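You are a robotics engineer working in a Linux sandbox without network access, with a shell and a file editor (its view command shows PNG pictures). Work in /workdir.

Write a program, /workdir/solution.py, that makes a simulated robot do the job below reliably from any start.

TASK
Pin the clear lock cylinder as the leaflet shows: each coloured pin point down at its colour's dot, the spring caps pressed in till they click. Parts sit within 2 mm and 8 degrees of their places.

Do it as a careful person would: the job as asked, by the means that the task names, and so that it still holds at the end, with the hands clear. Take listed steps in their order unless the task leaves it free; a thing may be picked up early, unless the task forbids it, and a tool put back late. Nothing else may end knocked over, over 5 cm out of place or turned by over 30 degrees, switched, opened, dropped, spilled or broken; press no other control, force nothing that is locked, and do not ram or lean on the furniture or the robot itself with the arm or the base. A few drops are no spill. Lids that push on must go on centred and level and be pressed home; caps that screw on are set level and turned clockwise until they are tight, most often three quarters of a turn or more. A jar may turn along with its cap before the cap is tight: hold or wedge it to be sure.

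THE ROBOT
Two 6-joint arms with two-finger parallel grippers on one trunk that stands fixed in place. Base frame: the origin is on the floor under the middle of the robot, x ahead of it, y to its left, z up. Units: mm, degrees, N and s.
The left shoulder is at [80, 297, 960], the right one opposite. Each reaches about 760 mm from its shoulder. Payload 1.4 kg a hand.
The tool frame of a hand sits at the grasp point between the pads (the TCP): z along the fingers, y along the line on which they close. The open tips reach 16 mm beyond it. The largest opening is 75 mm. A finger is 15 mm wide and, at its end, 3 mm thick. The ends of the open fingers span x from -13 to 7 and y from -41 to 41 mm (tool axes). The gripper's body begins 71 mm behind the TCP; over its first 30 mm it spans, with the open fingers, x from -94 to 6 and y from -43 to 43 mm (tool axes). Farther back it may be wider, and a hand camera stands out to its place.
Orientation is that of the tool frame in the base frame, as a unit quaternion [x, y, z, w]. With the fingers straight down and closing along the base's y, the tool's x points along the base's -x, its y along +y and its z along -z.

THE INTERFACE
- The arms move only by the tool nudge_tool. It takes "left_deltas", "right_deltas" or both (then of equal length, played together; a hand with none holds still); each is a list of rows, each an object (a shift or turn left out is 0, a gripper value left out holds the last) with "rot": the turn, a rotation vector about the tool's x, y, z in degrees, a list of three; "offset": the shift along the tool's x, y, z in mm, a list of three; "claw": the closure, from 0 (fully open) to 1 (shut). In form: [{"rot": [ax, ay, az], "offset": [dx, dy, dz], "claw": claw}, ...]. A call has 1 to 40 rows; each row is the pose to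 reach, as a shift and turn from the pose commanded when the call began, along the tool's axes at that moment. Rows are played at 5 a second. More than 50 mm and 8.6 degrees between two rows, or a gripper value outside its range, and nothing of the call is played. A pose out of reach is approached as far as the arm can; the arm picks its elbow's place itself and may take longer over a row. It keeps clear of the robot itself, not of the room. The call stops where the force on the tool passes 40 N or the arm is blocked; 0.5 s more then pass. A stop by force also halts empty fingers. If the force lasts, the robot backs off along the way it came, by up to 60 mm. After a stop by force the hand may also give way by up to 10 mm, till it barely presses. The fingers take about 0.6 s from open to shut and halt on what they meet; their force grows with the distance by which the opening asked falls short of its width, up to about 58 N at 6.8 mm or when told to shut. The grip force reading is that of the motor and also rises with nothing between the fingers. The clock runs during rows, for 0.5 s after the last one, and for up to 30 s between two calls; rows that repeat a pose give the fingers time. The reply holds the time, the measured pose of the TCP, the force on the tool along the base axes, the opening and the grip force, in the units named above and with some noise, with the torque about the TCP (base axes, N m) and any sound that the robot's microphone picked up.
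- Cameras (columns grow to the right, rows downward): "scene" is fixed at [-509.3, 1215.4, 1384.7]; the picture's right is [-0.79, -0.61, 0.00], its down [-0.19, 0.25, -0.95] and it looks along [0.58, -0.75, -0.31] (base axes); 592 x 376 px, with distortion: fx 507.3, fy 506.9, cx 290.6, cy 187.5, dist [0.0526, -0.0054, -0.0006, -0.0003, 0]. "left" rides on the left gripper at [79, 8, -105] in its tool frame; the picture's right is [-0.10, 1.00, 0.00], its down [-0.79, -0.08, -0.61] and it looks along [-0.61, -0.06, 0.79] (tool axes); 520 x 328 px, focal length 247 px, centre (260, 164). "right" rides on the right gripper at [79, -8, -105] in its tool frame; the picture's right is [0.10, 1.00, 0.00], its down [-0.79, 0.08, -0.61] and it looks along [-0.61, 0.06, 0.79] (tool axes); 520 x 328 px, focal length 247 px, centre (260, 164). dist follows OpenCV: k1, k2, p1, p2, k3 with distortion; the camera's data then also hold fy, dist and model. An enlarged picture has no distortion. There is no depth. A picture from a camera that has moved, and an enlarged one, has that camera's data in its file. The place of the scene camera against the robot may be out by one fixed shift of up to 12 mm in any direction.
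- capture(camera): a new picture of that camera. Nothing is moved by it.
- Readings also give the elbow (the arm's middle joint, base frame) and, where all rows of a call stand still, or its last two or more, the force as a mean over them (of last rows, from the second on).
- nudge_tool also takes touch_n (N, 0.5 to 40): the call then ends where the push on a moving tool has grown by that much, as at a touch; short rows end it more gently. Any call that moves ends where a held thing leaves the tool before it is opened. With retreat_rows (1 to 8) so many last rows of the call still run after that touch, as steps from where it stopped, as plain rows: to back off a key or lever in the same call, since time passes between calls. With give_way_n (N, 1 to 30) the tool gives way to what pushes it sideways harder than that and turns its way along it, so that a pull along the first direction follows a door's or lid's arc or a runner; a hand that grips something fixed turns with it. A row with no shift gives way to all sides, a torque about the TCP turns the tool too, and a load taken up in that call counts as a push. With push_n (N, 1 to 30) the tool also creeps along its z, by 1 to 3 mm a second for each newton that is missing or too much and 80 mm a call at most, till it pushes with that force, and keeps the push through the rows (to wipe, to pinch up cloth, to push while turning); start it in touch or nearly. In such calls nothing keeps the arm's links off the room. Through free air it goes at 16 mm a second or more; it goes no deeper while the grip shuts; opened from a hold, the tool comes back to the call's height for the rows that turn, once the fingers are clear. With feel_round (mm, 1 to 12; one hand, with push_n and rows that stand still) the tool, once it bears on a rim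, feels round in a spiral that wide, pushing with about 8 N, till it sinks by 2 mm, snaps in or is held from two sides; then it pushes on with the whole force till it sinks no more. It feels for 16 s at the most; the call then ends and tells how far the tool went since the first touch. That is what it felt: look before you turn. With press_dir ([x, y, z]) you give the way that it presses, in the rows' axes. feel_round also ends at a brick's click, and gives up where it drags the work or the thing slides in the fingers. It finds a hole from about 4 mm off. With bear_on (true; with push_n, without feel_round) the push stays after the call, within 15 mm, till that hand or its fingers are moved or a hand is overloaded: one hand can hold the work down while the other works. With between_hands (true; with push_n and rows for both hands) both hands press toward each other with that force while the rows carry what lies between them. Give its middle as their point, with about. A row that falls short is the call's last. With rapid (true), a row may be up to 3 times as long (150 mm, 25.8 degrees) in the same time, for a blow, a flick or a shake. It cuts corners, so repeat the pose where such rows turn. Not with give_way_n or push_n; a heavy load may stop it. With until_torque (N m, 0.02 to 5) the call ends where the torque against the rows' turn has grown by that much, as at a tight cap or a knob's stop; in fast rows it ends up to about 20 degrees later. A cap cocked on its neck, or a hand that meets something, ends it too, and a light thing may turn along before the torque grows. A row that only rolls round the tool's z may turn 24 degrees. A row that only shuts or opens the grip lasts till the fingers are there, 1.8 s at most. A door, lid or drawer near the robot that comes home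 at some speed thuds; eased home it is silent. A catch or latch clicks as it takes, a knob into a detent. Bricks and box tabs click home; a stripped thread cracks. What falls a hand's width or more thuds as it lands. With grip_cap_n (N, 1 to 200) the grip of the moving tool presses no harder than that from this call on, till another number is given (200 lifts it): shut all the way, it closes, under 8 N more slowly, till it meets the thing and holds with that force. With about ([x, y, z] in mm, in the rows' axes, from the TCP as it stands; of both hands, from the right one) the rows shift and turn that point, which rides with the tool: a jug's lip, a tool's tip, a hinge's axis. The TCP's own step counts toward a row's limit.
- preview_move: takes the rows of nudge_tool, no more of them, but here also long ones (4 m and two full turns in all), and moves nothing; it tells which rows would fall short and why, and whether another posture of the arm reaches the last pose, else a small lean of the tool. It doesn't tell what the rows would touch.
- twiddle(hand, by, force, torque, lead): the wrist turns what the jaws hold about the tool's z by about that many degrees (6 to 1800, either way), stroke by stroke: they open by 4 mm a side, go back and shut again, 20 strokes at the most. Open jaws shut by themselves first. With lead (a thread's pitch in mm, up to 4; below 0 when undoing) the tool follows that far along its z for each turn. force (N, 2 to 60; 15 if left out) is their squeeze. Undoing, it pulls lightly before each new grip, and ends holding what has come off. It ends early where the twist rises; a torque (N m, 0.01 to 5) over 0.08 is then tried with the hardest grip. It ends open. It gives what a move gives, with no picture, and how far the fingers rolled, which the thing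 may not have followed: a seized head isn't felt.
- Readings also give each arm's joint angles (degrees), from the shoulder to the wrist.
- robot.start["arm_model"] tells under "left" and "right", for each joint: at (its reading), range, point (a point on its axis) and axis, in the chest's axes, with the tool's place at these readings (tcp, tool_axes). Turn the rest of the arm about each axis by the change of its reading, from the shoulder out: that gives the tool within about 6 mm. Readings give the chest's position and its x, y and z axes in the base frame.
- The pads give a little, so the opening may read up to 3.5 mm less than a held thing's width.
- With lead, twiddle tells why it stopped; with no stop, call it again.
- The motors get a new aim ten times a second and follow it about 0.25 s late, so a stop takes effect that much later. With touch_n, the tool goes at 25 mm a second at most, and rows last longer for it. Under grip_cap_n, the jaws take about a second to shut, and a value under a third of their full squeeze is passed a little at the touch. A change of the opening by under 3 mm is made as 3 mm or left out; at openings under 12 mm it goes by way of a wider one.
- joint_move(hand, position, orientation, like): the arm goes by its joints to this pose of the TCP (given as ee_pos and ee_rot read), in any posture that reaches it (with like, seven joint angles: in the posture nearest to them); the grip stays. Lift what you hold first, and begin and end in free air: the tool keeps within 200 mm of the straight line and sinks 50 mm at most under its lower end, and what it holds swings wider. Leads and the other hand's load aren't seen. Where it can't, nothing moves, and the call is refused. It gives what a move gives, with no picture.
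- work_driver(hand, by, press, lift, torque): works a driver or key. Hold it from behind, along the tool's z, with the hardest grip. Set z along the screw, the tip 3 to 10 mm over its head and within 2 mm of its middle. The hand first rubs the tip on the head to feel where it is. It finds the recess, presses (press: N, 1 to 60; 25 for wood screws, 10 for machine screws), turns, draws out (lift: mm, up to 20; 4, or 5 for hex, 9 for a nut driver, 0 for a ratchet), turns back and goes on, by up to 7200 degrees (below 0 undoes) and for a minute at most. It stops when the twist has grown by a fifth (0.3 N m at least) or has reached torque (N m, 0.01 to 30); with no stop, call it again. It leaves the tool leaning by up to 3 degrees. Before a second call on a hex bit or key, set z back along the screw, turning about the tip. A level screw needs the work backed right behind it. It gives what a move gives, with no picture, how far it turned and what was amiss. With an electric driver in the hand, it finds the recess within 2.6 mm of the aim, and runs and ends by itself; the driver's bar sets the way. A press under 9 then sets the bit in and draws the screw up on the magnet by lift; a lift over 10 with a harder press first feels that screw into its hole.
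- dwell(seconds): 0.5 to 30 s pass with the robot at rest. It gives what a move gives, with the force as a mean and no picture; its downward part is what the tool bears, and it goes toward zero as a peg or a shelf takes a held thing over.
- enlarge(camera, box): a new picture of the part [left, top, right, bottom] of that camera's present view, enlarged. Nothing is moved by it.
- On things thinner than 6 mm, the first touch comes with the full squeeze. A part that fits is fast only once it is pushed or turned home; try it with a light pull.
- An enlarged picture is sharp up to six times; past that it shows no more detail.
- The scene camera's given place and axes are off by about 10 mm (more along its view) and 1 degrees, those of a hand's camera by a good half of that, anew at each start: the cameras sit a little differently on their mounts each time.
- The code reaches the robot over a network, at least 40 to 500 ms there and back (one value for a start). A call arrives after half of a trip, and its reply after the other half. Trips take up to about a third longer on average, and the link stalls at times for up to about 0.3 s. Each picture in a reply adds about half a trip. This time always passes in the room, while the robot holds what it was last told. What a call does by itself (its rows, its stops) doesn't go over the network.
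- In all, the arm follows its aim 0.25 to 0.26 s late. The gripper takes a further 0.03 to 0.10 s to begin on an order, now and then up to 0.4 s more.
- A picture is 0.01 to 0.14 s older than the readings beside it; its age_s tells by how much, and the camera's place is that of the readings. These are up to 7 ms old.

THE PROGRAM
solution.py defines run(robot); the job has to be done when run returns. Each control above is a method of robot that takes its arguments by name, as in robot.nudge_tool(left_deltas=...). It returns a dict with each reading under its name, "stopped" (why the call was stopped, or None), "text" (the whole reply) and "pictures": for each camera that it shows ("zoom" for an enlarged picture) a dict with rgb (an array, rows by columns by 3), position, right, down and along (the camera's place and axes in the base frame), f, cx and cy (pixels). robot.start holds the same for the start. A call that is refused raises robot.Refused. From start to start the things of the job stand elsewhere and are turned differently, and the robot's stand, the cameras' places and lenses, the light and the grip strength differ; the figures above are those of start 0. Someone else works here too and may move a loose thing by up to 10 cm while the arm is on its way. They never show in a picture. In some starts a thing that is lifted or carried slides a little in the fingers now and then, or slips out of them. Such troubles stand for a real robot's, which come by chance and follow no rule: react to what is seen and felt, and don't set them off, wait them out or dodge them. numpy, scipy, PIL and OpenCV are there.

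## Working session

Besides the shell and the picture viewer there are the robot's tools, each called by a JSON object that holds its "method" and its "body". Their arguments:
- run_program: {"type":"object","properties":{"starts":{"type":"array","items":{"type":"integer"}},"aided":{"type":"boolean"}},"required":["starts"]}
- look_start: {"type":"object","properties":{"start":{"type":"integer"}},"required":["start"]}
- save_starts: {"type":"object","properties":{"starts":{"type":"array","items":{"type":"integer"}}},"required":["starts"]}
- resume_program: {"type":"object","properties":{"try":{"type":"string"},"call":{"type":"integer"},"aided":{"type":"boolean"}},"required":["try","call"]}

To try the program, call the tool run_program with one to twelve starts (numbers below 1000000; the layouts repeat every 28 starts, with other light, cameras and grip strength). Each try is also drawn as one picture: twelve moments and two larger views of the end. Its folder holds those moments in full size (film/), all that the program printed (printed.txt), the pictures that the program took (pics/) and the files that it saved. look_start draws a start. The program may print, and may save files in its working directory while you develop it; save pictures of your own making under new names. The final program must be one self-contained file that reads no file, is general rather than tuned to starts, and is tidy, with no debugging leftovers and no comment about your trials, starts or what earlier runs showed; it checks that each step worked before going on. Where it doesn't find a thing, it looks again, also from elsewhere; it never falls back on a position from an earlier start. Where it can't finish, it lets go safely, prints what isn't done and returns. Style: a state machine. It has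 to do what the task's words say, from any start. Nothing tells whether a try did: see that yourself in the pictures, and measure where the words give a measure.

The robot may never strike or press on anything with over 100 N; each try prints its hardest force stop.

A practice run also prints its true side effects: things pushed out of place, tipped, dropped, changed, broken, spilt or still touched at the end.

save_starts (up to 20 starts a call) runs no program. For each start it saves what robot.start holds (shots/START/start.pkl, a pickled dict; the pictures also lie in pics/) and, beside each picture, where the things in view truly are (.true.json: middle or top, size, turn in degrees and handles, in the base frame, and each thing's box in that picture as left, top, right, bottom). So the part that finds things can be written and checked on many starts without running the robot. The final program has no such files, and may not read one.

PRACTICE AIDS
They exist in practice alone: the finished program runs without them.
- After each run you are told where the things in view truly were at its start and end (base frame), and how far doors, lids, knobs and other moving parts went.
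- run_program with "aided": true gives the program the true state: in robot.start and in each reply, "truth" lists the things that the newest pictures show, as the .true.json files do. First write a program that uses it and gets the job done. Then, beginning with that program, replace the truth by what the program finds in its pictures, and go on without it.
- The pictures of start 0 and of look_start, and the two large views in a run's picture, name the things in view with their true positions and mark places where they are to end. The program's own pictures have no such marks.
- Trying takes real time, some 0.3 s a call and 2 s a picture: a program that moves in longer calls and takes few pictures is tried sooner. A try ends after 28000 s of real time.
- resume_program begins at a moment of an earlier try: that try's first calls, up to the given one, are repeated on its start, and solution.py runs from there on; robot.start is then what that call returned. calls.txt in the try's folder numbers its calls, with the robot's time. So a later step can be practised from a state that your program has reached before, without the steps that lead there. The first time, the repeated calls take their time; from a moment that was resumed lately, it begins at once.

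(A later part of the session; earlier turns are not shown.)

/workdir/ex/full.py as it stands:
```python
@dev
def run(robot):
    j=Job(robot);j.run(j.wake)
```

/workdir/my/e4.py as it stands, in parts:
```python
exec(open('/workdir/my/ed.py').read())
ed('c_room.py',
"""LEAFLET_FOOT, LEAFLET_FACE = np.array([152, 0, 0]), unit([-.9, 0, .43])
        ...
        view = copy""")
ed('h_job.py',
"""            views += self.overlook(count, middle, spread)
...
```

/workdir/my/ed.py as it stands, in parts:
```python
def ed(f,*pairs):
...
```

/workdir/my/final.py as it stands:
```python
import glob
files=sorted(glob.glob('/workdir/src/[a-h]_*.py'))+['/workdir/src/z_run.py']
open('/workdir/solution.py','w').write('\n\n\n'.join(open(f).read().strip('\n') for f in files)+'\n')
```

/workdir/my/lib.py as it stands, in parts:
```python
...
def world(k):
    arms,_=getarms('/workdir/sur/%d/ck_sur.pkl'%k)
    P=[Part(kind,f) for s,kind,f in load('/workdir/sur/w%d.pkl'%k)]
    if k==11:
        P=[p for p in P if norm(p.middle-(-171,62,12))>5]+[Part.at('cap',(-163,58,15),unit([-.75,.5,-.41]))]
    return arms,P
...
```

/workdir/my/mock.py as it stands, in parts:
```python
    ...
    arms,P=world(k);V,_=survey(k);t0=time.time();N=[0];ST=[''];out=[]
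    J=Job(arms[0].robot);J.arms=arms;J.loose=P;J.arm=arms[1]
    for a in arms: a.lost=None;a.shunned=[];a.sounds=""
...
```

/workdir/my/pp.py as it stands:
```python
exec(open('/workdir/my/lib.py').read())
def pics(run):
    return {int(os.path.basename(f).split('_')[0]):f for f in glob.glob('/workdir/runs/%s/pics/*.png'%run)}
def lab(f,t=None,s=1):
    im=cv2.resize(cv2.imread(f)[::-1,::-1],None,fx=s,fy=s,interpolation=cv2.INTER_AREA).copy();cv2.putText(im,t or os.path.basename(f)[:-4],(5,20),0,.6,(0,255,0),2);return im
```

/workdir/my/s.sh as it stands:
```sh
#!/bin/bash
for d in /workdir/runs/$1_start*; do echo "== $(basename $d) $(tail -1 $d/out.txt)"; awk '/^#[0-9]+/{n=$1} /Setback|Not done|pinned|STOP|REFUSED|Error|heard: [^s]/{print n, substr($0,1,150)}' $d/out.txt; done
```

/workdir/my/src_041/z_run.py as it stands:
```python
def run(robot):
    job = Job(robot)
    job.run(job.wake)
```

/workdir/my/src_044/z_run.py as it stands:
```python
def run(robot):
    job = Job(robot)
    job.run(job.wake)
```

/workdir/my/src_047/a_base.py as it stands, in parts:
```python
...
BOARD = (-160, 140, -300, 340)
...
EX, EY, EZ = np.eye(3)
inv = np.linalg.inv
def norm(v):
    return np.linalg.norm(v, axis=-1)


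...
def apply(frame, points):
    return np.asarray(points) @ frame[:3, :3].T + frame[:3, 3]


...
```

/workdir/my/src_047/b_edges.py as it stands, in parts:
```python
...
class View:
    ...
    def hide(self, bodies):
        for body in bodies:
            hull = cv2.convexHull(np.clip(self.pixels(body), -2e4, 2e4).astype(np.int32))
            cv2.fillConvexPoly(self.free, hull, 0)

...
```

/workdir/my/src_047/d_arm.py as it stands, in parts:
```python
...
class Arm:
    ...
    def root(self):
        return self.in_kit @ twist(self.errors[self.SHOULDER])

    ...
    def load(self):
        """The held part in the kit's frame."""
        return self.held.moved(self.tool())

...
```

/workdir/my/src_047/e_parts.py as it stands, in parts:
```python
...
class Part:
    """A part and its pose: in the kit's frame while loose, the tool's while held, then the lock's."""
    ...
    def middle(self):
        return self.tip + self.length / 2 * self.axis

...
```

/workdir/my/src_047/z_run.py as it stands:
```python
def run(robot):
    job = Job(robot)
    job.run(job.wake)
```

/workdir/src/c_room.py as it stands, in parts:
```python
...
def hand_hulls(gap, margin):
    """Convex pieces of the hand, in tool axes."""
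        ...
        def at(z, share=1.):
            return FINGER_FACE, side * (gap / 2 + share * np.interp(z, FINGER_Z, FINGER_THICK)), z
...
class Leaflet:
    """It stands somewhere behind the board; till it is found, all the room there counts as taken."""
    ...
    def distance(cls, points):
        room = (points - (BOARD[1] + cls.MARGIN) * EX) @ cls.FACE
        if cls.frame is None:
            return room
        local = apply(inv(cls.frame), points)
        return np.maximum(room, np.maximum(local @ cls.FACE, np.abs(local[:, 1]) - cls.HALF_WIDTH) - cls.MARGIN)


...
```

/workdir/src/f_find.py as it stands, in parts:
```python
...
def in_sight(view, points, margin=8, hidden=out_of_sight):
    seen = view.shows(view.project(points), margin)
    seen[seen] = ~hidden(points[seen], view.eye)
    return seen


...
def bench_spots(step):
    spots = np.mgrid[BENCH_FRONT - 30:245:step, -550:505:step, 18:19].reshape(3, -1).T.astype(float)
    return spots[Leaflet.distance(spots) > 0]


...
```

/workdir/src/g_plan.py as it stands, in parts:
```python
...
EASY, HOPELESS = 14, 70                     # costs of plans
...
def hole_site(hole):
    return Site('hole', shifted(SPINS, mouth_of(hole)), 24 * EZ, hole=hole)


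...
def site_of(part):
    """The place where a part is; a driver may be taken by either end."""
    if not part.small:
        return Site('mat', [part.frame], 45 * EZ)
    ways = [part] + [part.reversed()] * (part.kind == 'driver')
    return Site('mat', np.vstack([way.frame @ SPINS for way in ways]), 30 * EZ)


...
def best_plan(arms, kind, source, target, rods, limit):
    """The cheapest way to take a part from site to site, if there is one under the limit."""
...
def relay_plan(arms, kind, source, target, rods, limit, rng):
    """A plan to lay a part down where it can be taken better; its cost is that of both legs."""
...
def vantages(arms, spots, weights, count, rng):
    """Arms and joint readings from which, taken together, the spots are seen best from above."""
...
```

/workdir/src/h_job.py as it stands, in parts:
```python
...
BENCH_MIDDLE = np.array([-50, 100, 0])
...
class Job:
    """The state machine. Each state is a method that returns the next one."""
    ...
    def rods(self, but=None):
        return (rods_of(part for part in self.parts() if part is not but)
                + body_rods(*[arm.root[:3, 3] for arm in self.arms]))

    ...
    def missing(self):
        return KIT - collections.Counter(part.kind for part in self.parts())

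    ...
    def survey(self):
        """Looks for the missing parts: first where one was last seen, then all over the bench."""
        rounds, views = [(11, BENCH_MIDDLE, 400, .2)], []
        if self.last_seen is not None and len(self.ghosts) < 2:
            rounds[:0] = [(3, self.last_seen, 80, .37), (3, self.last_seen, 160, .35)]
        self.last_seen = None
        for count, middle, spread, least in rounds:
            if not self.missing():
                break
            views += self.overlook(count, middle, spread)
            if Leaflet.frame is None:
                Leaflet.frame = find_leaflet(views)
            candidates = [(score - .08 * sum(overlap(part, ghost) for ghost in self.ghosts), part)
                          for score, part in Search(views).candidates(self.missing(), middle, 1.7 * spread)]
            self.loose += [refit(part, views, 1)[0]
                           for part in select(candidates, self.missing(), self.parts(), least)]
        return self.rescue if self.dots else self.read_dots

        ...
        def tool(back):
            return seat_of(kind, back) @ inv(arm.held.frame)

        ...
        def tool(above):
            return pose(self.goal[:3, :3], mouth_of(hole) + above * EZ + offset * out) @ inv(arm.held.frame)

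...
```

```bash
cd /workdir; export OMP_NUM_THREADS=1 OPENBLAS_NUM_THREADS=1; cat > my/e5.py <<'E'
exec(open('/workdir/my/ed.py').read())
ed('c_room.py',"210, 12\n","210, 18\n","(BOARD[1] + cls.MARGIN)","(BOARD[1] + 12)")
ed('/workdir/my/mock.py',"    J=Job(arms[0].robot)","    Leaflet.frame=load('/workdir/my/leaf.pkl')[k];J=Job(arms[0].robot)")
E
python3 my/e5.py; cat > my/t1.py <<'E'
exec(open('/workdir/my/pp.py').read())
cv2.setNumThreads(1)
L=load('/workdir/my/leaf.pkl');rng=np.random.default_rng(0)
for k in (10,22,23,24,1,0):
    arms,P=world(k);Leaflet.frame=L[k];J=Job(arms[0].robot);J.arms=arms;J.loose=[p for p in P if p.kind=='cap'];o=[]
    for x,y in((167,404),(150,380),(190,350),(210,400),(170,460),(100,480),(160,310)):
        p=Part.at('driver',np.array([x,y,10.]),EZ)
        if Leaflet.distance(p.middle[None])[0]<0: o.append('-');continue
        pl=best_plan(arms,'driver',site_of(p),hole_site(5),J.rods(),HOPELESS)
        if not pl: 
            pl=relay_plan(arms,'driver',site_of(p),hole_site(5),J.rods(),140,rng);o.append(pl and 'R%.0f'%pl.cost)
        else: o.append('%.0f'%pl.cost)
    spots=bench_spots(30);cov=[]
    for count,mid,spread in((3,np.array([115,381,0]),80),(3,np.array([115,381,0]),160),(11,BENCH_MIDDLE,400)):
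        w=1/(1+(norm(spots[:,:2]-mid[:2])/spread)**4);t=time.time();n=0
        T=np.array([(167,404,18),(210,400,18),(170,460,18),(-81,-459,28),(-200,60,10),(20,390,10),(120,240,20),(0,-300,30)],float)
        for arm,q in vantages(arms,spots,w,count,rng):
            v=copy.deepcopy(arm.wide);v.hide([apply(inv(arm.lens), h) for h in hand_hulls(0, 1)]);v.camera=arm.tool(q)@arm.lens;n=n+in_sight(v,T)*1
        cov.append(n)
    print(k,arms[0].root[:2,3].round(),o,*cov,'%.1fs'%(time.time()-t),flush=True)
E
(timeout 500 python3 my/t1.py > /tmp/a.txt 2>&1 &) ; timeout 560 python3 my/mock.py $(seq 0 27) | cut -c1-250; cat /tmp/a.txt
```

```text
0 14s [297] 6 core(-81,-458 h165 t88):r3w49
1 20s [333] 6 cap(-164,-107 h152 t115):l17w16 | core(-21,-260 h20 t88):r17w49> | core(-20,-205 h-104 t90):r5w49 | driver(21,350 h84 t89):l21w12 | driver(74,354 h-89 t90):l33w20>
2 10s [300] 6 core(-127,-275 h178 t89):r3w49
3 30s [311] 6 core(-57,-268 h-158 t88):r4w49 | [approach: the cap lies otherwise than was thought] | cap(-147,133 h23 t84):r12w10> | [approach: the cap lies otherwise than was thought]
4 42s [324] 6 core(-39,-236 h72 t88):r7w49 | driver(-6,249 h-19 t90):r21w12 | cap(-91,-74 h-104 t84):r22w16 | cap(-151,-47 h-72 t83):r12w10> | cap(-144,-6 h89 t84):r35w37>
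5 44s [329] 6 cap(-166,-19 h9 t56):l4w16 | core(-19,-244 h125 t88):r5w49 | cap(-101,148 h-22 t84):l13w16> | cap(-151,31 h57 t82):r11w10> | [approach: the cap lies otherwise than was thought]
6 32s [314] 6 core(-4,-239 h-109 t88):r6w49 | [approach: the driver lies otherwise than was thought] | cap(-141,-82 h95 t83):r23w37>
7 43s [307] 6 core(-16,-261 h-91 t90):r13w49 | cap(-144,69 h-102 t84):l27w16
8 9s [298] 6 core(13,-245 h72 t88):r11w49
9 30s [319] 6 cap(-169,122 h1 t57):l2w16 | core(-104,-204 h-89 t90):r6w49 | cap(-157,93 h-28 t76):r12w10>
10 28s [331] 6 cap(-166,-42 h44 t57):r3w16 | core(-69,-283 h-9 t88):r21w49> | core(-17,-180 h-94 t90):r5w49 | cap(-146,-88 h81 t84):r19w10>
11 18s [339] 6 cap(-169,28 h-13 t58):r4w16 | cap(-163,58 h146 t114):l19w16 | core(-104,-204 h-90 t89):r9w49
12 29s [299] 6 core(-25,-315 h88 t82):r6w49
13 10s [302] 6 core(-105,-204 h-90 t89):r7w49
14 11s [296] 6 core(30,-268 h-91 t89):r6w49
15 10s [327] 6 cap(-164,122 h-15 t53):l2w16 | cap(-164,-110 h-4 t54):r3w16 | core(-105,-204 h-90 t90):r10w49
16 48s [312] 6 core(-48,-277 h-170 t88):r8w49 | cap(-145,108 h-81 t84):l24w37>
17 12s [305] 6 core(-12,-244 h57 t88):r19w49> | core(-20,-205 h-104 t90):r5w49
18 40s [319] 6 core(-134,-208 h16 t87):r50w49> | core(-8,-186 h-109 t90):r6w49 | cap(-98,-87 h90 t84):r12w37>
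19 18s [324] 6 cap(-167,-109 h41 t58):r3w16 | core(-105,-204 h-90 t90):r7w49 | yellow(-171,219 h179 t89):r21w12 | driver(122,150 h-56 t0):l28w16>
20 20s [313] 6 core(-105,-204 h-90 t90):r9w49 | driver(-9,234 h-1 t89):l23w12>
21 12s [297] 6 core(-104,-204 h-89 t89):r6w49
22 13s [316] 6 cap(-171,-108 h-130 t105):r12w16 | [approach: the cap lies otherwise than was thought] | cap(-167,46 h-147 t111):r13w16 | core(-11,-258 h-156 t88):r5w49
23 13s [313] 6 cap(-163,16 h-167 t113):r15w16 | core(-104,-204 h-89 t90):r9w49 | cap(-144,-93 h-86 t84):r21w16
10 [-414.  245.] ['5', '5', '-', '13', '5', '4', '-'] [2 1 2 0 0 3 1 0] [3 3 2 0 0 2 1 0] [2 2 1 0 4 4 5 2] 0.7s
22 [-445.  447.] ['5', '5', '5', '5', '5', '5', '5'] [2 2 2 0 0 2 2 0] [3 1 0 0 0 3 3 0] [4 4 1 0 4 4 6 1] 0.6s
23 [-552.  299.] ['32', '12', None, None, None, '5', '27'] [2 2 1 0 0 3 2 0] [3 3 2 0 0 3 3 0] [3 3 2 1 2 2 5 2] 0.4s
24 [-492.  347.] ['5', '5', '7', '10', '5', '5', '5'] [3 3 3 0 0 3 0 0] [3 3 2 0 0 3 3 0] [4 4 2 1 3 5 9 3] 0.6s
1 [-548.  351.] ['28', '9', None, None, '32', '5', '26'] [3 3 3 0 0 3 1 0] [2 1 1 0 0 3 3 0] [5 4 4 1 2 4 5 3] 0.4s
0 [-438.  302.] ['5', '5', '5', '5', '5', '4', '5'] [3 3 3 0 0 3 2 0] [2 3 2 0 0 1 2 0] [3 3 3 1 3 5 7 2] 0.7s
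```

```bash
cd /workdir; export OMP_NUM_THREADS=1 OPENBLAS_NUM_THREADS=1; cat > my/e6.py <<'E'
exec(open('/workdir/my/ed.py').read())
ed('h_job.py',
"""first where one was last seen, then all over the bench.\"\"\"
        rounds, views = [(11, BENCH_MIDDLE, 400, .2)], []
""","""where one was last seen, all over the bench, then at its end.\"\"\"
        end = BENCH_MIDDLE + (-500 if 'core' in self.missing() else 280) * EY
        rounds, views = [(11, BENCH_MIDDLE, 400, .2), (4, end, 150, .2)], []
""")
E
python3 my/e6.py; timeout 200 python3 my/mock.py 24 25 26 27 | cut -c1-200; my/b.sh ex/full.py && echo built
```

```text
24 54s [321] 6 cap(-171,96 h17 t59):r3w16 | core(-34,-279 h10 t88):r13w49> | core(-1,-189 h118 t90):r5w49 | driver(97,352 h85 t89):l22w12
25 9s [295] 6 core(-124,-285 h149 t90):r9w56
26 25s [306] 6 core(17,-234 h-96 t88):r8w49
27 15s [310] 6 core(-127,-196 h-170 t89):r6w49 | cap(-148,112 h-80 t83):r19w10>
built
```

{"method": "run_program", "body": {"starts": [2026,2018,2019,2020,2021,2022,2023,2024,2025,2027,2034,2044]}}

```text
start 2026: the program ran to its end; ended at 1614 s after 868 calls; force stops 0; side effects: none; picture: runs/048_start2026/film.png
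truly, at the start (base frame, mm): cylinder core middle [430.0, -233.0, 777.0], turned -9.0 degrees; giant key middle [582.0, -131.0, 780.0], turned -90.0 degrees; green key pin middle [351.0, 250.0, 763.0], turned -11.0 degrees; driver pin middle [513.0, 443.0, 750.0], turned -173.0 degrees; purple key pin middle [440.0, 235.0, 768.0], turned -90.0 degrees; driver pin middle [500.0, 297.0, 761.0], turned 68.0 degrees; orange key pin middle [453.0, 402.0, 754.0], turned -105.0 degrees; driver pin middle [478.0, 236.0, 761.0], turned -22.0 degrees; red key pin middle [401.0, 425.0, 750.0], turned -125.0 degrees; driver pin middle [615.0, 431.0, 750.0], turned -39.0 degrees; yellow key pin middle [361.0, 301.0, 762.0], turned -50.0 degrees; driver pin middle [554.0, 290.0, 761.0], turned -133.0 degrees; blue key pin middle [440.0, 290.0, 766.0], turned -90.0 degrees; driver pin middle [583.0, 235.0, 761.0], turned -90.0 degrees; spring cap middle [352.0, 175.0, 758.0], turned 43.0 degrees; spring cap middle [378.0, 126.0, 771.0], turned -90.0 degrees
truly, at the end (base frame, mm): cylinder core middle [495.0, 83.0, 798.0], turned -90.0 degrees; giant key middle [494.0, 50.0, 793.0], turned -90.0 degrees; driver pin middle [495.0, 136.0, 833.0], turned 124.0 degrees; driver pin middle [495.0, 46.0, 833.0], turned 48.0 degrees; driver pin middle [495.0, 82.0, 833.0], turned -46.0 degrees; red key pin middle [495.0, 83.0, 813.0], turned -165.0 degrees; driver pin middle [495.0, 101.0, 833.0], turned -68.0 degrees; yellow key pin middle [494.0, 64.0, 812.0], turned -77.0 degrees; driver pin middle [495.0, 64.0, 833.0], turned -166.0 degrees; blue key pin middle [495.0, 47.0, 807.0], turned -119.0 degrees; driver pin middle [494.0, 119.0, 833.0], turned -90.0 degrees; spring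 cap middle [495.0, 136.0, 863.0], turned 135.0 degrees; spring cap middle [495.0, 118.0, 863.0], turned -42.0 degrees; spring cap middle [495.0, 82.0, 863.0], turned -15.0 degrees; spring cap middle [495.0, 46.0, 863.0], turned -89.0 degrees; spring cap middle [495.0, 64.0, 863.0], turned -65.0 degrees

start 2018: the program ran to its end; ended at 1164 s after 664 calls; force stops 0; side effects: none; picture: runs/048_start2018/film.png
truly, at the start (base frame, mm): cylinder core middle [423.0, -226.0, 775.0], turned 178.0 degrees; giant key middle [632.0, -131.0, 780.0], turned -90.0 degrees; green key pin middle [424.0, 204.0, 763.0], turned 0.0 degrees; driver pin middle [547.0, 328.0, 761.0], turned -47.0 degrees; purple key pin middle [481.0, 195.0, 768.0], turned -157.0 degrees; driver pin middle [543.0, 260.0, 761.0], turned 58.0 degrees; orange key pin middle [451.0, 422.0, 754.0], turned -92.0 degrees; driver pin middle [540.0, 216.0, 761.0], turned -22.0 degrees; red key pin middle [432.0, 345.0, 760.0], turned -90.0 degrees; driver pin middle [603.0, 342.0, 761.0], turned -42.0 degrees; yellow key pin middle [432.0, 290.0, 762.0], turned -90.0 degrees; driver pin middle [676.0, 271.0, 761.0], turned -107.0 degrees; blue key pin middle [516.0, 305.0, 766.0], turned 177.0 degrees; driver pin middle [592.0, 214.0, 761.0], turned 38.0 degrees; spring cap middle [376.0, 160.0, 747.0], turned 173.0 degrees; spring cap middle [428.0, 126.0, 771.0], turned -90.0 degrees
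truly, at the end (base frame, mm): cylinder core middle [545.0, 82.0, 798.0], turned -90.0 degrees; giant key middle [544.0, 50.0, 793.0], turned -90.0 degrees; green key pin middle [545.0, 136.0, 810.0], turned 0.0 degrees; driver pin middle [545.0, 135.0, 833.0], turned -78.0 degrees; purple key pin middle [545.0, 117.0, 806.0], turned -166.0 degrees; driver pin middle [545.0, 81.0, 833.0], turned 52.0 degrees; orange key pin middle [544.0, 100.0, 809.0], turned -136.0 degrees; driver pin middle [545.0, 45.0, 833.0], turned -170.0 degrees; red key pin middle [545.0, 81.0, 813.0], turned -115.0 degrees; driver pin middle [545.0, 100.0, 833.0], turned -65.0 degrees; yellow key pin middle [544.0, 64.0, 812.0], turned -122.0 degrees; driver pin middle [545.0, 117.0, 833.0], turned -140.0 degrees; blue key pin middle [545.0, 45.0, 807.0], turned 147.0 degrees; driver pin middle [544.0, 63.0, 833.0], turned 17.0 degrees; spring cap middle [545.0, 135.0, 863.0], turned -177.0 degrees; spring cap middle [545.0, 117.0, 863.0], turned -92.0 degrees

start 2019: the program ran to its end; ended at 1278 s after 697 calls; force stops 0; side effects: none; picture: runs/048_start2019/film.png
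truly, at the start (base frame, mm): cylinder core middle [492.0, -418.0, 778.0], turned -159.0 degrees; giant key middle [632.0, -331.0, 780.0], turned -90.0 degrees; green key pin middle [402.0, 41.0, 763.0], turned -79.0 degrees; driver pin middle [526.0, 216.0, 750.0], turned -104.0 degrees; purple key pin middle [490.0, 35.0, 768.0], turned -90.0 degrees; driver pin middle [547.0, 75.0, 761.0], turned -132.0 degrees; orange key pin middle [458.0, 229.0, 754.0], turned -33.0 degrees; driver pin middle [525.0, 41.0, 761.0], turned 82.0 degrees; red key pin middle [429.0, 202.0, 746.0], turned 5.0 degrees; driver pin middle [659.0, 170.0, 761.0], turned 16.0 degrees; yellow key pin middle [417.0, 109.0, 762.0], turned 20.0 degrees; driver pin middle [658.0, 68.0, 761.0], turned -44.0 degrees; blue key pin middle [490.0, 90.0, 766.0], turned -90.0 degrees; driver pin middle [602.0, 5.0, 761.0], turned -140.0 degrees; spring cap middle [403.0, -16.0, 758.0], turned -88.0 degrees; spring cap middle [428.0, -74.0, 771.0], turned -90.0 degrees
truly, at the end (base frame, mm): cylinder core middle [545.0, -118.0, 798.0], turned -90.0 degrees; giant key middle [544.0, -150.0, 793.0], turned -90.0 degrees; green key pin middle [545.0, -64.0, 810.0], turned -122.0 degrees; driver pin middle [545.0, -64.0, 833.0], turned -125.0 degrees; purple key pin middle [545.0, -82.0, 806.0], turned -104.0 degrees; driver pin middle [545.0, -83.0, 833.0], turned -144.0 degrees; orange key pin middle [545.0, -100.0, 809.0], turned -60.0 degrees; driver pin middle [545.0, -101.0, 833.0], turned 73.0 degrees; red key pin middle [545.0, -118.0, 813.0], turned -75.0 degrees; driver pin middle [544.0, -137.0, 833.0], turned 0.0 degrees; yellow key pin middle [545.0, -136.0, 812.0], turned -12.0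 degrees; driver pin middle [545.0, -154.0, 833.0], turned -55.0 degrees; blue key pin middle [545.0, -154.0, 807.0], turned -104.0 degrees; driver pin middle [544.0, -119.0, 833.0], turned -151.0 degrees; spring cap middle [545.0, -100.0, 863.0], turned 159.0 degrees; spring cap middle [545.0, -82.0, 863.0], turned -107.0 degrees

start 2020: the program ran to its end; ended at 1411 s after 762 calls; force stops 0; side effects: none; picture: runs/048_start2020/film.png
truly, at the start (base frame, mm): cylinder core middle [461.0, -386.0, 777.0], turned 73.0 degrees; giant key middle [582.0, -331.0, 780.0], turned -90.0 degrees; green key pin middle [375.0, -1.0, 763.0], turned -20.0 degrees; driver pin middle [559.0, 158.0, 761.0], turned 39.0 degrees; purple key pin middle [440.0, 35.0, 768.0], turned -90.0 degrees; driver pin middle [493.0, 100.0, 757.0], turned 71.0 degrees; orange key pin middle [464.0, 203.0, 754.0], turned -29.0 degrees; driver pin middle [501.0, 53.0, 761.0], turned -6.0 degrees; red key pin middle [379.0, 198.0, 750.0], turned -28.0 degrees; driver pin middle [619.0, 228.0, 750.0], turned -27.0 degrees; yellow key pin middle [346.0, 120.0, 762.0], turned -136.0 degrees; driver pin middle [583.0, 90.0, 761.0], turned -90.0 degrees; blue key pin middle [440.0, 90.0, 766.0], turned -90.0 degrees; driver pin middle [612.0, 13.0, 761.0], turned 117.0 degrees; spring cap middle [378.0, -32.0, 771.0], turned -90.0 degrees; spring cap middle [348.0, -73.0, 758.0], turned 107.0 degrees
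truly, at the end (base frame, mm): cylinder core middle [495.0, -118.0, 798.0], turned -90.0 degrees; giant key middle [494.0, -150.0, 793.0], turned -90.0 degrees; green key pin middle [495.0, -64.0, 810.0], turned -60.0 degrees; driver pin middle [495.0, -100.0, 833.0], turned 7.0 degrees; purple key pin middle [495.0, -82.0, 806.0], turned -100.0 degrees; driver pin middle [495.0, -155.0, 833.0], turned -105.0 degrees; orange key pin middle [494.0, -100.0, 809.0], turned -58.0 degrees; driver pin middle [495.0, -82.0, 833.0], turned -20.0 degrees; red key pin middle [494.0, -119.0, 813.0], turned -77.0 degrees; driver pin middle [495.0, -65.0, 833.0], turned -54.0 degrees; yellow key pin middle [494.0, -136.0, 812.0], turned -167.0 degrees; driver pin middle [495.0, -118.0, 833.0], turned -123.0 degrees; blue key pin middle [494.0, -154.0, 807.0], turned -113.0 degrees; driver pin middle [494.0, -137.0, 833.0], turned 104.0 degrees; spring cap middle [495.0, -82.0, 863.0], turned -165.0 degrees; spring cap middle [495.0, -64.0, 863.0], turned 173.0 degrees

start 2021: the program ran to its end; ended at 1691 s after 748 calls; force stops 0; side effects: none; picture: runs/048_start2021/film.png
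truly, at the start (base frame, mm): cylinder core middle [481.0, -245.0, 777.0], turned 125.0 degrees; giant key middle [582.0, -181.0, 780.0], turned -90.0 degrees; green key pin middle [343.0, 168.0, 763.0], turned -138.0 degrees; driver pin middle [479.0, 350.0, 746.0], turned -180.0 degrees; purple key pin middle [464.0, 172.0, 768.0], turned 34.0 degrees; driver pin middle [487.0, 254.0, 761.0], turned 81.0 degrees; orange key pin middle [440.0, 295.0, 765.0], turned -90.0 degrees; driver pin middle [529.0, 162.0, 761.0], turned -46.0 degrees; red key pin middle [382.0, 295.0, 760.0], turned -90.0 degrees; driver pin middle [633.0, 284.0, 761.0], turned 2.0 degrees; yellow key pin middle [332.0, 202.0, 751.0], turned 97.0 degrees; driver pin middle [546.0, 201.0, 761.0], turned -80.0 degrees; blue key pin middle [444.0, 221.0, 766.0], turned -65.0 degrees; driver pin middle [583.0, 185.0, 761.0], turned -90.0 degrees; spring cap middle [399.0, 148.0, 758.0], turned 87.0 degrees; spring cap middle [378.0, 76.0, 771.0], turned -90.0 degrees
truly, at the end (base frame, mm): cylinder core middle [495.0, 31.0, 798.0], turned -90.0 degrees; giant key middle [494.0, -1.0, 793.0], turned -90.0 degrees; green key pin middle [495.0, 85.0, 810.0], turned -135.0 degrees; driver pin middle [494.0, -5.0, 833.0], turned 97.0 degrees; purple key pin middle [495.0, 68.0, 806.0], turned 22.0 degrees; driver pin middle [494.0, 68.0, 833.0], turned 48.0 degrees; orange key pin middle [494.0, 50.0, 809.0], turned -133.0 degrees; driver pin middle [495.0, 50.0, 833.0], turned -40.0 degrees; red key pin middle [494.0, 31.0, 813.0], turned -122.0 degrees; driver pin middle [494.0, 85.0, 833.0], turned -28.0 degrees; yellow key pin middle [494.0, 14.0, 812.0], turned 72.0 degrees; driver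 pin middle [495.0, 13.0, 833.0], turned -104.0 degrees; blue key pin middle [494.0, -5.0, 807.0], turned -79.0 degrees; driver pin middle [494.0, 31.0, 833.0], turned -102.0 degrees; spring cap middle [495.0, 85.0, 863.0], turned 149.0 degrees; spring cap middle [495.0, 67.0, 863.0], turned -77.0 degrees

start 2022: the program ran to its end; ended at 1267 s after 631 calls; force stops 0; side effects: none; picture: runs/048_start2022/film.png
truly, at the start (base frame, mm): cylinder core middle [495.0, -340.0, 777.0], turned -109.0 degrees; giant key middle [582.0, -281.0, 780.0], turned -90.0 degrees; green key pin middle [410.0, 91.0, 763.0], turned -63.0 degrees; driver pin middle [524.0, 232.0, 761.0], turned 159.0 degrees; purple key pin middle [440.0, 85.0, 768.0], turned -90.0 degrees; driver pin middle [515.0, 108.0, 759.0], turned 5.0 degrees; orange key pin middle [482.0, 271.0, 754.0], turned -58.0 degrees; driver pin middle [508.0, 60.0, 761.0], turned -2.0 degrees; red key pin middle [399.0, 283.0, 750.0], turned 159.0 degrees; driver pin middle [557.0, 199.0, 761.0], turned 112.0 degrees; yellow key pin middle [332.0, 180.0, 751.0], turned -77.0 degrees; driver pin middle [561.0, 110.0, 761.0], turned 132.0 degrees; blue key pin middle [474.0, 133.0, 766.0], turned -1.0 degrees; driver pin middle [568.0, 58.0, 761.0], turned 42.0 degrees; spring cap middle [304.0, 5.0, 747.0], turned -3.0 degrees; spring cap middle [378.0, -24.0, 771.0], turned -90.0 degrees
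truly, at the end (base frame, mm): cylinder core middle [495.0, -68.0, 798.0], turned -90.0 degrees; giant key middle [494.0, -101.0, 793.0], turned -90.0 degrees; driver pin middle [495.0, -87.0, 833.0], turned 152.0 degrees; purple key pin middle [495.0, -32.0, 806.0], turned -105.0 degrees; driver pin middle [495.0, -105.0, 833.0], turned -144.0 degrees; orange key pin middle [494.0, -51.0, 809.0], turned -98.0 degrees; driver pin middle [495.0, -33.0, 833.0], turned -15.0 degrees; red key pin middle [495.0, -68.0, 813.0], turned 133.0 degrees; driver pin middle [495.0, -51.0, 833.0], turned 77.0 degrees; yellow key pin middle [495.0, -87.0, 812.0], turned -108.0 degrees; driver pin middle [495.0, -15.0, 833.0], turned 105.0 degrees; blue key pin middle [495.0, -104.0, 807.0], turned -30.0 degrees; driver pin middle [495.0, -68.0, 833.0], turned 18.0 degrees; spring cap middle [495.0, -15.0, 863.0], turned 61.0 degrees; spring cap middle [495.0, -51.0, 863.0], turned -135.0 degrees; spring cap middle [495.0, -33.0, 863.0], turned 98.0 degrees

start 2023: the program ran to its end; ended at 1441 s after 683 calls; force stops 0; side effects: none; picture: runs/048_start2023/film.png
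truly, at the start (base frame, mm): cylinder core middle [484.0, -411.0, 775.0], turned -92.0 degrees; giant key middle [582.0, -331.0, 780.0], turned -90.0 degrees; green key pin middle [360.0, 44.0, 763.0], turned -87.0 degrees; driver pin middle [532.0, 166.0, 761.0], turned 107.0 degrees; purple key pin middle [492.0, 38.0, 768.0], turned 37.0 degrees; driver pin middle [530.0, 71.0, 761.0], turned -130.0 degrees; orange key pin middle [469.0, 159.0, 765.0], turned 53.0 degrees; driver pin middle [525.0, 35.0, 761.0], turned -90.0 degrees; red key pin middle [425.0, 216.0, 750.0], turned 111.0 degrees; driver pin middle [599.0, 241.0, 750.0], turned 62.0 degrees; yellow key pin middle [382.0, 90.0, 762.0], turned -90.0 degrees; driver pin middle [606.0, 110.0, 761.0], turned -55.0 degrees; blue key pin middle [498.0, 80.0, 766.0], turned 137.0 degrees; driver pin middle [562.0, 51.0, 761.0], turned 83.0 degrees; spring cap middle [368.0, 1.0, 758.0], turned 4.0 degrees; spring cap middle [355.0, -81.0, 758.0], turned 8.0 degrees
truly, at the end (base frame, mm): cylinder core middle [495.0, -119.0, 798.0], turned -90.0 degrees; giant key middle [494.0, -151.0, 793.0], turned -90.0 degrees; driver pin middle [494.0, -101.0, 833.0], turned 92.0 degrees; driver pin middle [494.0, -118.0, 833.0], turned -144.0 degrees; orange key pin middle [495.0, -100.0, 809.0], turned 45.0 degrees; driver pin middle [494.0, -137.0, 833.0], turned -103.0 degrees; red key pin middle [495.0, -118.0, 813.0], turned 72.0 degrees; yellow key pin middle [495.0, -136.0, 812.0], turned -118.0 degrees; driver pin middle [494.0, -155.0, 833.0], turned -90.0 degrees; blue key pin middle [495.0, -155.0, 807.0], turned 119.0 degrees; driver pin middle [494.0, -82.0, 833.0], turned 78.0 degrees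; spring cap middle [495.0, -65.0, 863.0], turned 102.0 degrees; spring cap middle [495.0, -83.0, 863.0], turned 100.0 degrees; spring cap middle [495.0, -119.0, 863.0], turned -137.0 degrees; spring cap middle [495.0, -137.0, 863.0], turned -85.0 degrees; spring cap middle [495.0, -155.0, 863.0], turned 142.0 degrees

start 2024: the program ran to its end; ended at 1158 s after 696 calls; force stops 0; side effects: none; picture: runs/048_start2024/film.png
truly, at the start (base frame, mm): cylinder core middle [514.0, -345.0, 777.0], turned 73.0 degrees; giant key middle [582.0, -281.0, 780.0], turned -90.0 degrees; green key pin middle [349.0, 35.0, 763.0], turned 52.0 degrees; driver pin middle [506.0, 190.0, 761.0], turned 109.0 degrees; purple key pin middle [477.0, 106.0, 768.0], turned -77.0 degrees; driver pin middle [496.0, 152.0, 761.0], turned -147.0 degrees; orange key pin middle [432.0, 262.0, 754.0], turned -12.0 degrees; driver pin middle [521.0, 66.0, 761.0], turned -32.0 degrees; red key pin middle [386.0, 214.0, 760.0], turned -163.0 degrees; driver pin middle [584.0, 262.0, 750.0], turned 99.0 degrees; yellow key pin middle [412.0, 157.0, 762.0], turned -179.0 degrees; driver pin middle [562.0, 124.0, 761.0], turned -20.0 degrees; blue key pin middle [440.0, 140.0, 766.0], turned -90.0 degrees; driver pin middle [631.0, 93.0, 761.0], turned 168.0 degrees; spring cap middle [378.0, 18.0, 771.0], turned -90.0 degrees; spring cap middle [308.0, -65.0, 747.0], turned 44.0 degrees
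truly, at the end (base frame, mm): cylinder core middle [495.0, -69.0, 798.0], turned -90.0 degrees; giant key middle [495.0, -101.0, 793.0], turned -90.0 degrees; green key pin middle [495.0, -14.0, 810.0], turned 51.0 degrees; driver pin middle [495.0, -105.0, 833.0], turned 85.0 degrees; purple key pin middle [495.0, -32.0, 806.0], turned -84.0 degrees; driver pin middle [495.0, -32.0, 833.0], turned -167.0 degrees; orange key pin middle [494.0, -51.0, 809.0], turned -45.0 degrees; driver pin middle [495.0, -87.0, 833.0], turned -49.0 degrees; red key pin middle [494.0, -69.0, 813.0], turned 171.0 degrees; driver pin middle [494.0, -69.0, 833.0], turned 72.0 degrees; yellow key pin middle [494.0, -86.0, 812.0], turned 164.0 degrees; driver pin middle [495.0, -51.0, 833.0], turned -42.0 degrees; blue key pin middle [495.0, -105.0, 807.0], turned -120.0 degrees; driver pin middle [495.0, -14.0, 833.0], turned 156.0 degrees; spring cap middle [495.0, -69.0, 863.0], turned -76.0 degrees; spring cap middle [495.0, -33.0, 863.0], turned -108.0 degrees

start 2025: the program ran to its end; ended at 2014 s after 1147 calls; force stops 0; side effects: none; picture: runs/048_start2025/film.png
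truly, at the start (base frame, mm): cylinder core middle [395.0, -204.0, 780.0], turned -90.0 degrees; giant key middle [582.0, -181.0, 780.0], turned -90.0 degrees; green key pin middle [411.0, 199.0, 763.0], turned 64.0 degrees; driver pin middle [533.0, 346.0, 750.0], turned 56.0 degrees; purple key pin middle [476.0, 163.0, 768.0], turned 41.0 degrees; driver pin middle [498.0, 250.0, 761.0], turned -150.0 degrees; orange key pin middle [472.0, 352.0, 754.0], turned -44.0 degrees; driver pin middle [506.0, 193.0, 761.0], turned 167.0 degrees; red key pin middle [380.0, 387.0, 750.0], turned 137.0 degrees; driver pin middle [563.0, 318.0, 761.0], turned 37.0 degrees; yellow key pin middle [341.0, 260.0, 762.0], turned -176.0 degrees; driver pin middle [583.0, 240.0, 761.0], turned -90.0 degrees; blue key pin middle [468.0, 222.0, 766.0], turned 74.0 degrees; driver pin middle [623.0, 204.0, 761.0], turned 177.0 degrees; spring cap middle [330.0, 122.0, 754.0], turned -178.0 degrees; spring cap middle [343.0, 93.0, 757.0], turned 139.0 degrees
truly, at the end (base frame, mm): cylinder core middle [495.0, 31.0, 798.0], turned -90.0 degrees; giant key middle [582.0, -167.0, 782.0], turned -90.0 degrees; green key pin middle [411.0, 199.0, 763.0], turned 64.0 degrees; driver pin middle [533.0, 346.0, 750.0], turned 56.0 degrees; purple key pin middle [476.0, 163.0, 768.0], turned 42.0 degrees; driver pin middle [498.0, 250.0, 761.0], turned -150.0 degrees; orange key pin middle [472.0, 352.0, 754.0], turned -44.0 degrees; driver pin middle [506.0, 193.0, 761.0], turned 167.0 degrees; red key pin middle [380.0, 387.0, 750.0], turned 137.0 degrees; driver pin middle [563.0, 318.0, 761.0], turned 37.0 degrees; driver pin middle [583.0, 240.0, 761.0], turned -90.0 degrees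; blue key pin middle [468.0, 222.0, 766.0], turned 74.0 degrees; driver pin middle [623.0, 204.0, 761.0], turned 177.0 degrees; spring cap middle [378.0, 76.0, 771.0], turned 151.0 degrees; spring cap middle [343.0, 94.0, 757.0], turned 99.0 degrees; spring cap middle [378.0, 34.0, 771.0], turned -90.0 degrees

start 2027: the program ran to its end; ended at 1229 s after 749 calls; force stops 0; side effects: none; picture: runs/048_start2027/film.png
truly, at the start (base frame, mm): cylinder core middle [445.0, -304.0, 780.0], turned -90.0 degrees; giant key middle [632.0, -281.0, 780.0], turned -90.0 degrees; green key pin middle [373.0, 71.0, 746.0], turned -88.0 degrees; driver pin middle [563.0, 230.0, 761.0], turned -146.0 degrees; purple key pin middle [529.0, 93.0, 768.0], turned -150.0 degrees; driver pin middle [595.0, 138.0, 761.0], turned 44.0 degrees; orange key pin middle [455.0, 249.0, 754.0], turned 146.0 degrees; driver pin middle [557.0, 104.0, 761.0], turned -90.0 degrees; red key pin middle [432.0, 195.0, 760.0], turned -90.0 degrees; driver pin middle [676.0, 260.0, 750.0], turned 93.0 degrees; yellow key pin middle [378.0, 142.0, 746.0], turned 92.0 degrees; driver pin middle [651.0, 154.0, 761.0], turned -125.0 degrees; blue key pin middle [510.0, 152.0, 766.0], turned 92.0 degrees; driver pin middle [653.0, 44.0, 761.0], turned 179.0 degrees; spring cap middle [428.0, 18.0, 771.0], turned -90.0 degrees; spring cap middle [428.0, -24.0, 771.0], turned -90.0 degrees
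truly, at the end (base frame, mm): cylinder core middle [544.0, -68.0, 798.0], turned -90.0 degrees; giant key middle [545.0, -101.0, 793.0], turned -90.0 degrees; green key pin middle [544.0, -14.0, 810.0], turned 68.0 degrees; driver pin middle [544.0, -33.0, 833.0], turned -165.0 degrees; purple key pin middle [544.0, -33.0, 806.0], turned -165.0 degrees; driver pin middle [545.0, -51.0, 833.0], turned 8.0 degrees; orange key pin middle [545.0, -51.0, 809.0], turned 166.0 degrees; driver pin middle [545.0, -86.0, 833.0], turned -115.0 degrees; red key pin middle [545.0, -69.0, 813.0], turned -112.0 degrees; driver pin middle [544.0, -14.0, 833.0], turned 64.0 degrees; yellow key pin middle [544.0, -87.0, 812.0], turned -38.0 degrees; driver pin middle [544.0, -105.0, 833.0], turned -157.0 degrees; blue key pin middle [545.0, -105.0, 807.0], turned 75.0 degrees; driver pin middle [545.0, -69.0, 833.0], turned 160.0 degrees; spring cap middle [545.0, -33.0, 863.0], turned -97.0 degrees; spring cap middle [545.0, -51.0, 863.0], turned -149.0 degrees

start 2034: the program ran to its end; ended at 1415 s after 690 calls; force stops 0; side effects: none; picture: runs/048_start2034/film.png
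truly, at the start (base frame, mm): cylinder core middle [316.0, -309.0, 777.0], turned 16.0 degrees; giant key middle [532.0, -281.0, 780.0], turned -90.0 degrees; green key pin middle [332.0, 85.0, 763.0], turned -90.0 degrees; driver pin middle [491.0, 263.0, 750.0], turned 150.0 degrees; purple key pin middle [390.0, 85.0, 768.0], turned -90.0 degrees; driver pin middle [447.0, 100.0, 761.0], turned -126.0 degrees; orange key pin middle [430.0, 215.0, 765.0], turned 83.0 degrees; driver pin middle [453.0, 43.0, 761.0], turned -19.0 degrees; red key pin middle [343.0, 271.0, 750.0], turned -64.0 degrees; driver pin middle [562.0, 194.0, 761.0], turned 54.0 degrees; yellow key pin middle [367.0, 136.0, 762.0], turned 13.0 degrees; driver pin middle [533.0, 140.0, 761.0], turned -90.0 degrees; blue key pin middle [414.0, 154.0, 766.0], turned 128.0 degrees; driver pin middle [533.0, 85.0, 761.0], turned -90.0 degrees; spring cap middle [328.0, 18.0, 771.0], turned -90.0 degrees; spring cap middle [328.0, -24.0, 771.0], turned -90.0 degrees
truly, at the end (base frame, mm): cylinder core middle [445.0, -68.0, 798.0], turned -90.0 degrees; giant key middle [445.0, -100.0, 793.0], turned -90.0 degrees; green key pin middle [445.0, -15.0, 810.0], turned -134.0 degrees; driver pin middle [445.0, -50.0, 833.0], turned 121.0 degrees; purple key pin middle [445.0, -32.0, 806.0], turned -107.0 degrees; driver pin middle [445.0, -32.0, 833.0], turned -136.0 degrees; orange key pin middle [444.0, -50.0, 809.0], turned 28.0 degrees; driver pin middle [445.0, -69.0, 833.0], turned -31.0 degrees; red key pin middle [444.0, -68.0, 813.0], turned -108.0 degrees; driver pin middle [444.0, -15.0, 833.0], turned -13.0 degrees; yellow key pin middle [445.0, -87.0, 812.0], turned -8.0 degrees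; driver pin middle [445.0, -105.0, 833.0], turned -122.0 degrees; blue key pin middle [445.0, -104.0, 807.0], turned 144.0 degrees; driver pin middle [444.0, -87.0, 833.0], turned -120.0 degrees; spring cap middle [445.0, -14.0, 863.0], turned -40.0 degrees; spring cap middle [445.0, -32.0, 863.0], turned -172.0 degrees

start 2044: the program ran to its end; ended at 1271 s after 656 calls; force stops 0; side effects: none; picture: runs/048_start2044/film.png
truly, at the start (base frame, mm): cylinder core middle [419.0, -459.0, 767.0], turned 166.0 degrees; giant key middle [582.0, -181.0, 780.0], turned -90.0 degrees; green key pin middle [389.0, 156.0, 763.0], turned 73.0 degrees; driver pin middle [551.0, 348.0, 750.0], turned 129.0 degrees; purple key pin middle [440.0, 185.0, 768.0], turned -90.0 degrees; driver pin middle [525.0, 240.0, 761.0], turned -90.0 degrees; orange key pin middle [486.0, 314.0, 765.0], turned 48.0 degrees; driver pin middle [516.0, 203.0, 761.0], turned 134.0 degrees; red key pin middle [423.0, 363.0, 746.0], turned 176.0 degrees; driver pin middle [623.0, 298.0, 761.0], turned -144.0 degrees; yellow key pin middle [344.0, 273.0, 762.0], turned 66.0 degrees; driver pin middle [583.0, 240.0, 761.0], turned -90.0 degrees; blue key pin middle [440.0, 240.0, 766.0], turned -90.0 degrees; driver pin middle [583.0, 155.0, 761.0], turned -33.0 degrees; spring cap middle [378.0, 118.0, 771.0], turned -90.0 degrees; spring cap middle [378.0, 76.0, 771.0], turned -90.0 degrees
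truly, at the end (base frame, mm): cylinder core middle [495.0, 32.0, 798.0], turned -90.0 degrees; giant key middle [494.0, 0.0, 793.0], turned -90.0 degrees; green key pin middle [494.0, 86.0, 810.0], turned 75.0 degrees; driver pin middle [494.0, 85.0, 833.0], turned 101.0 degrees; purple key pin middle [495.0, 68.0, 806.0], turned -104.0 degrees; driver pin middle [495.0, 32.0, 833.0], turned -98.0 degrees; orange key pin middle [495.0, 49.0, 809.0], turned 15.0 degrees; driver pin middle [495.0, 67.0, 833.0], turned 130.0 degrees; red key pin middle [495.0, 32.0, 813.0], turned -15.0 degrees; driver pin middle [495.0, -5.0, 833.0], turned 174.0 degrees; yellow key pin middle [495.0, 13.0, 812.0], turned 81.0 degrees; driver pin middle [495.0, 14.0, 833.0], turned -104.0 degrees; blue key pin middle [495.0, -5.0, 807.0], turned -119.0 degrees; driver pin middle [495.0, 49.0, 833.0], turned -44.0 degrees; spring cap middle [495.0, 85.0, 863.0], turned -30.0 degrees; spring cap middle [495.0, 67.0, 863.0], turned -82.0 degrees
```

```bash
cd /workdir; python3 my/final.py; my/s.sh 048; grep -h -E " leaflet| dots " runs/048_*/out.txt | sed -E 's/\(\(.*float64//' | tr '\n' ' '
```

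```text
== 048_start2018 calls 664 real 1501 cpu 104
#377 Setback: the driver is not where it was seen
#663 The cylinder is pinned.
== 048_start2019 calls 697 real 1639 cpu 134
#658 Setback: the cap lies otherwise than was thought
#696 The cylinder is pinned.
== 048_start2020 calls 762 real 1749 cpu 194
#402 Setback: the driver is not where it was seen
#676 Setback: the cap lies otherwise than was thought
#725 Setback: the cap lies otherwise than was thought
#761 The cylinder is pinned.
== 048_start2021 calls 748 real 1893 cpu 202
#709 Setback: the cap lies otherwise than was thought
#747 The cylinder is pinned.
== 048_start2022 calls 631 real 1555 cpu 156
#398 Setback: the driver lies otherwise than was thought
#630 The cylinder is pinned.
== 048_start2023 calls 683 real 1698 cpu 171
#198 Setback: the left hand cannot reach
#594 Setback: the cap cannot be put in place as it is held
#606 Setback: the cap lies otherwise than was thought
#682 The cylinder is pinned.
== 048_start2024 calls 696 real 1436 cpu 130
#350 Setback: the driver is not where it was seen
#695 The cylinder is pinned.
== 048_start2025 calls 1147 real 1822 cpu 289
#184 #184 STOP stopped in row 6 (right hand): the held thing left the tool; the commanded pose is now the measured one []
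#184 Setback: the key slipped out of the fingers
#300 Setback: no key is found within reach
#385 Setback: no key is found within reach
#466 Setback: no key is found within reach
#554 Setback: no key is found within reach
#639 Setback: no key is found within reach
#718 Setback: no key is found within reach
#808 Setback: no key is found within reach
#888 Setback: no key is found within reach
#984 Setback: no key is found within reach
#1064 Setback: no key is found within reach
#1145 Setback: no key is found within reach
#1146 Not done: the key is not in; chamber 1 lacks its key pin; chamber 2 lacks its key pin; chamber 3 lacks its key pin; chamber 4 lacks its key pin; chamb
== 048_start2026 calls 868 real 1998 cpu 178
#154 #154 STOP stopped in row 11 (right hand): the held thing left the tool; the commanded pose is now the measured one []
#154 Setback: the core slipped out of the fingers
#246 Setback: the core does not go in
#806 #806 STOP stopped in row 4 (right hand): the held thing left the tool; the commanded pose is now the measured one []
#806 Setback: the cap slipped out of the fingers
#867 The cylinder is pinned.
== 048_start2027 calls 749 real 1638 cpu 163
#748 The cylinder is pinned.
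== 048_start2034 calls 690 real 1685 cpu 152
#651 Setback: the cap lies otherwise than was thought
#689 The cylinder is pinned.
== 048_start2044 calls 656 real 1527 cpu 116
#655 The cylinder is pinned.
#107 leaflet (array([182., 144.]), np.float64(-2.0)) #110 dots (0.45568750608303454)) #104 leaflet (array([182.,  32.]), np.float64(2.0)) #107 dots (0.4521074151885248)) #103 leaflet (array([182.,  72.]), np.float64(0.0)) #106 dots (0.44647929436657796)) #105 leaflet (array([174.,   0.]), np.float64(-4.0)) #129 dots (0.4474727205283658)) #102 leaflet (array([206.,  16.]), np.float64(-12.0)) #105 dots (0.48935818580405505)) #104 leaflet (array([214., -16.]), np.float64(-12.0)) #107 dots (0.4631629571518632)) #108 leaflet (array([198., -40.]), np.float64(8.0)) #111 dots (0.4726385109709076)) #116 leaflet (array([182.,  32.]), np.float64(-6.0)) #119 dots (0.4366344340440827)) #103 leaflet (array([166., 152.]), np.float64(-2.0)) #106 dots (0.4351247118023569)) #106 leaflet (array([198.,  80.]), np.float64(-12.0)) #129 dots (0.4593511951590352)) #102 leaflet (array([222., 112.]), np.float64(-10.0)) #105 dots (0.4534125252193483)) #105 leaflet (array([190., -32.]), np.float64(6.0)) #108 dots (0.43829701808036015)) 
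```

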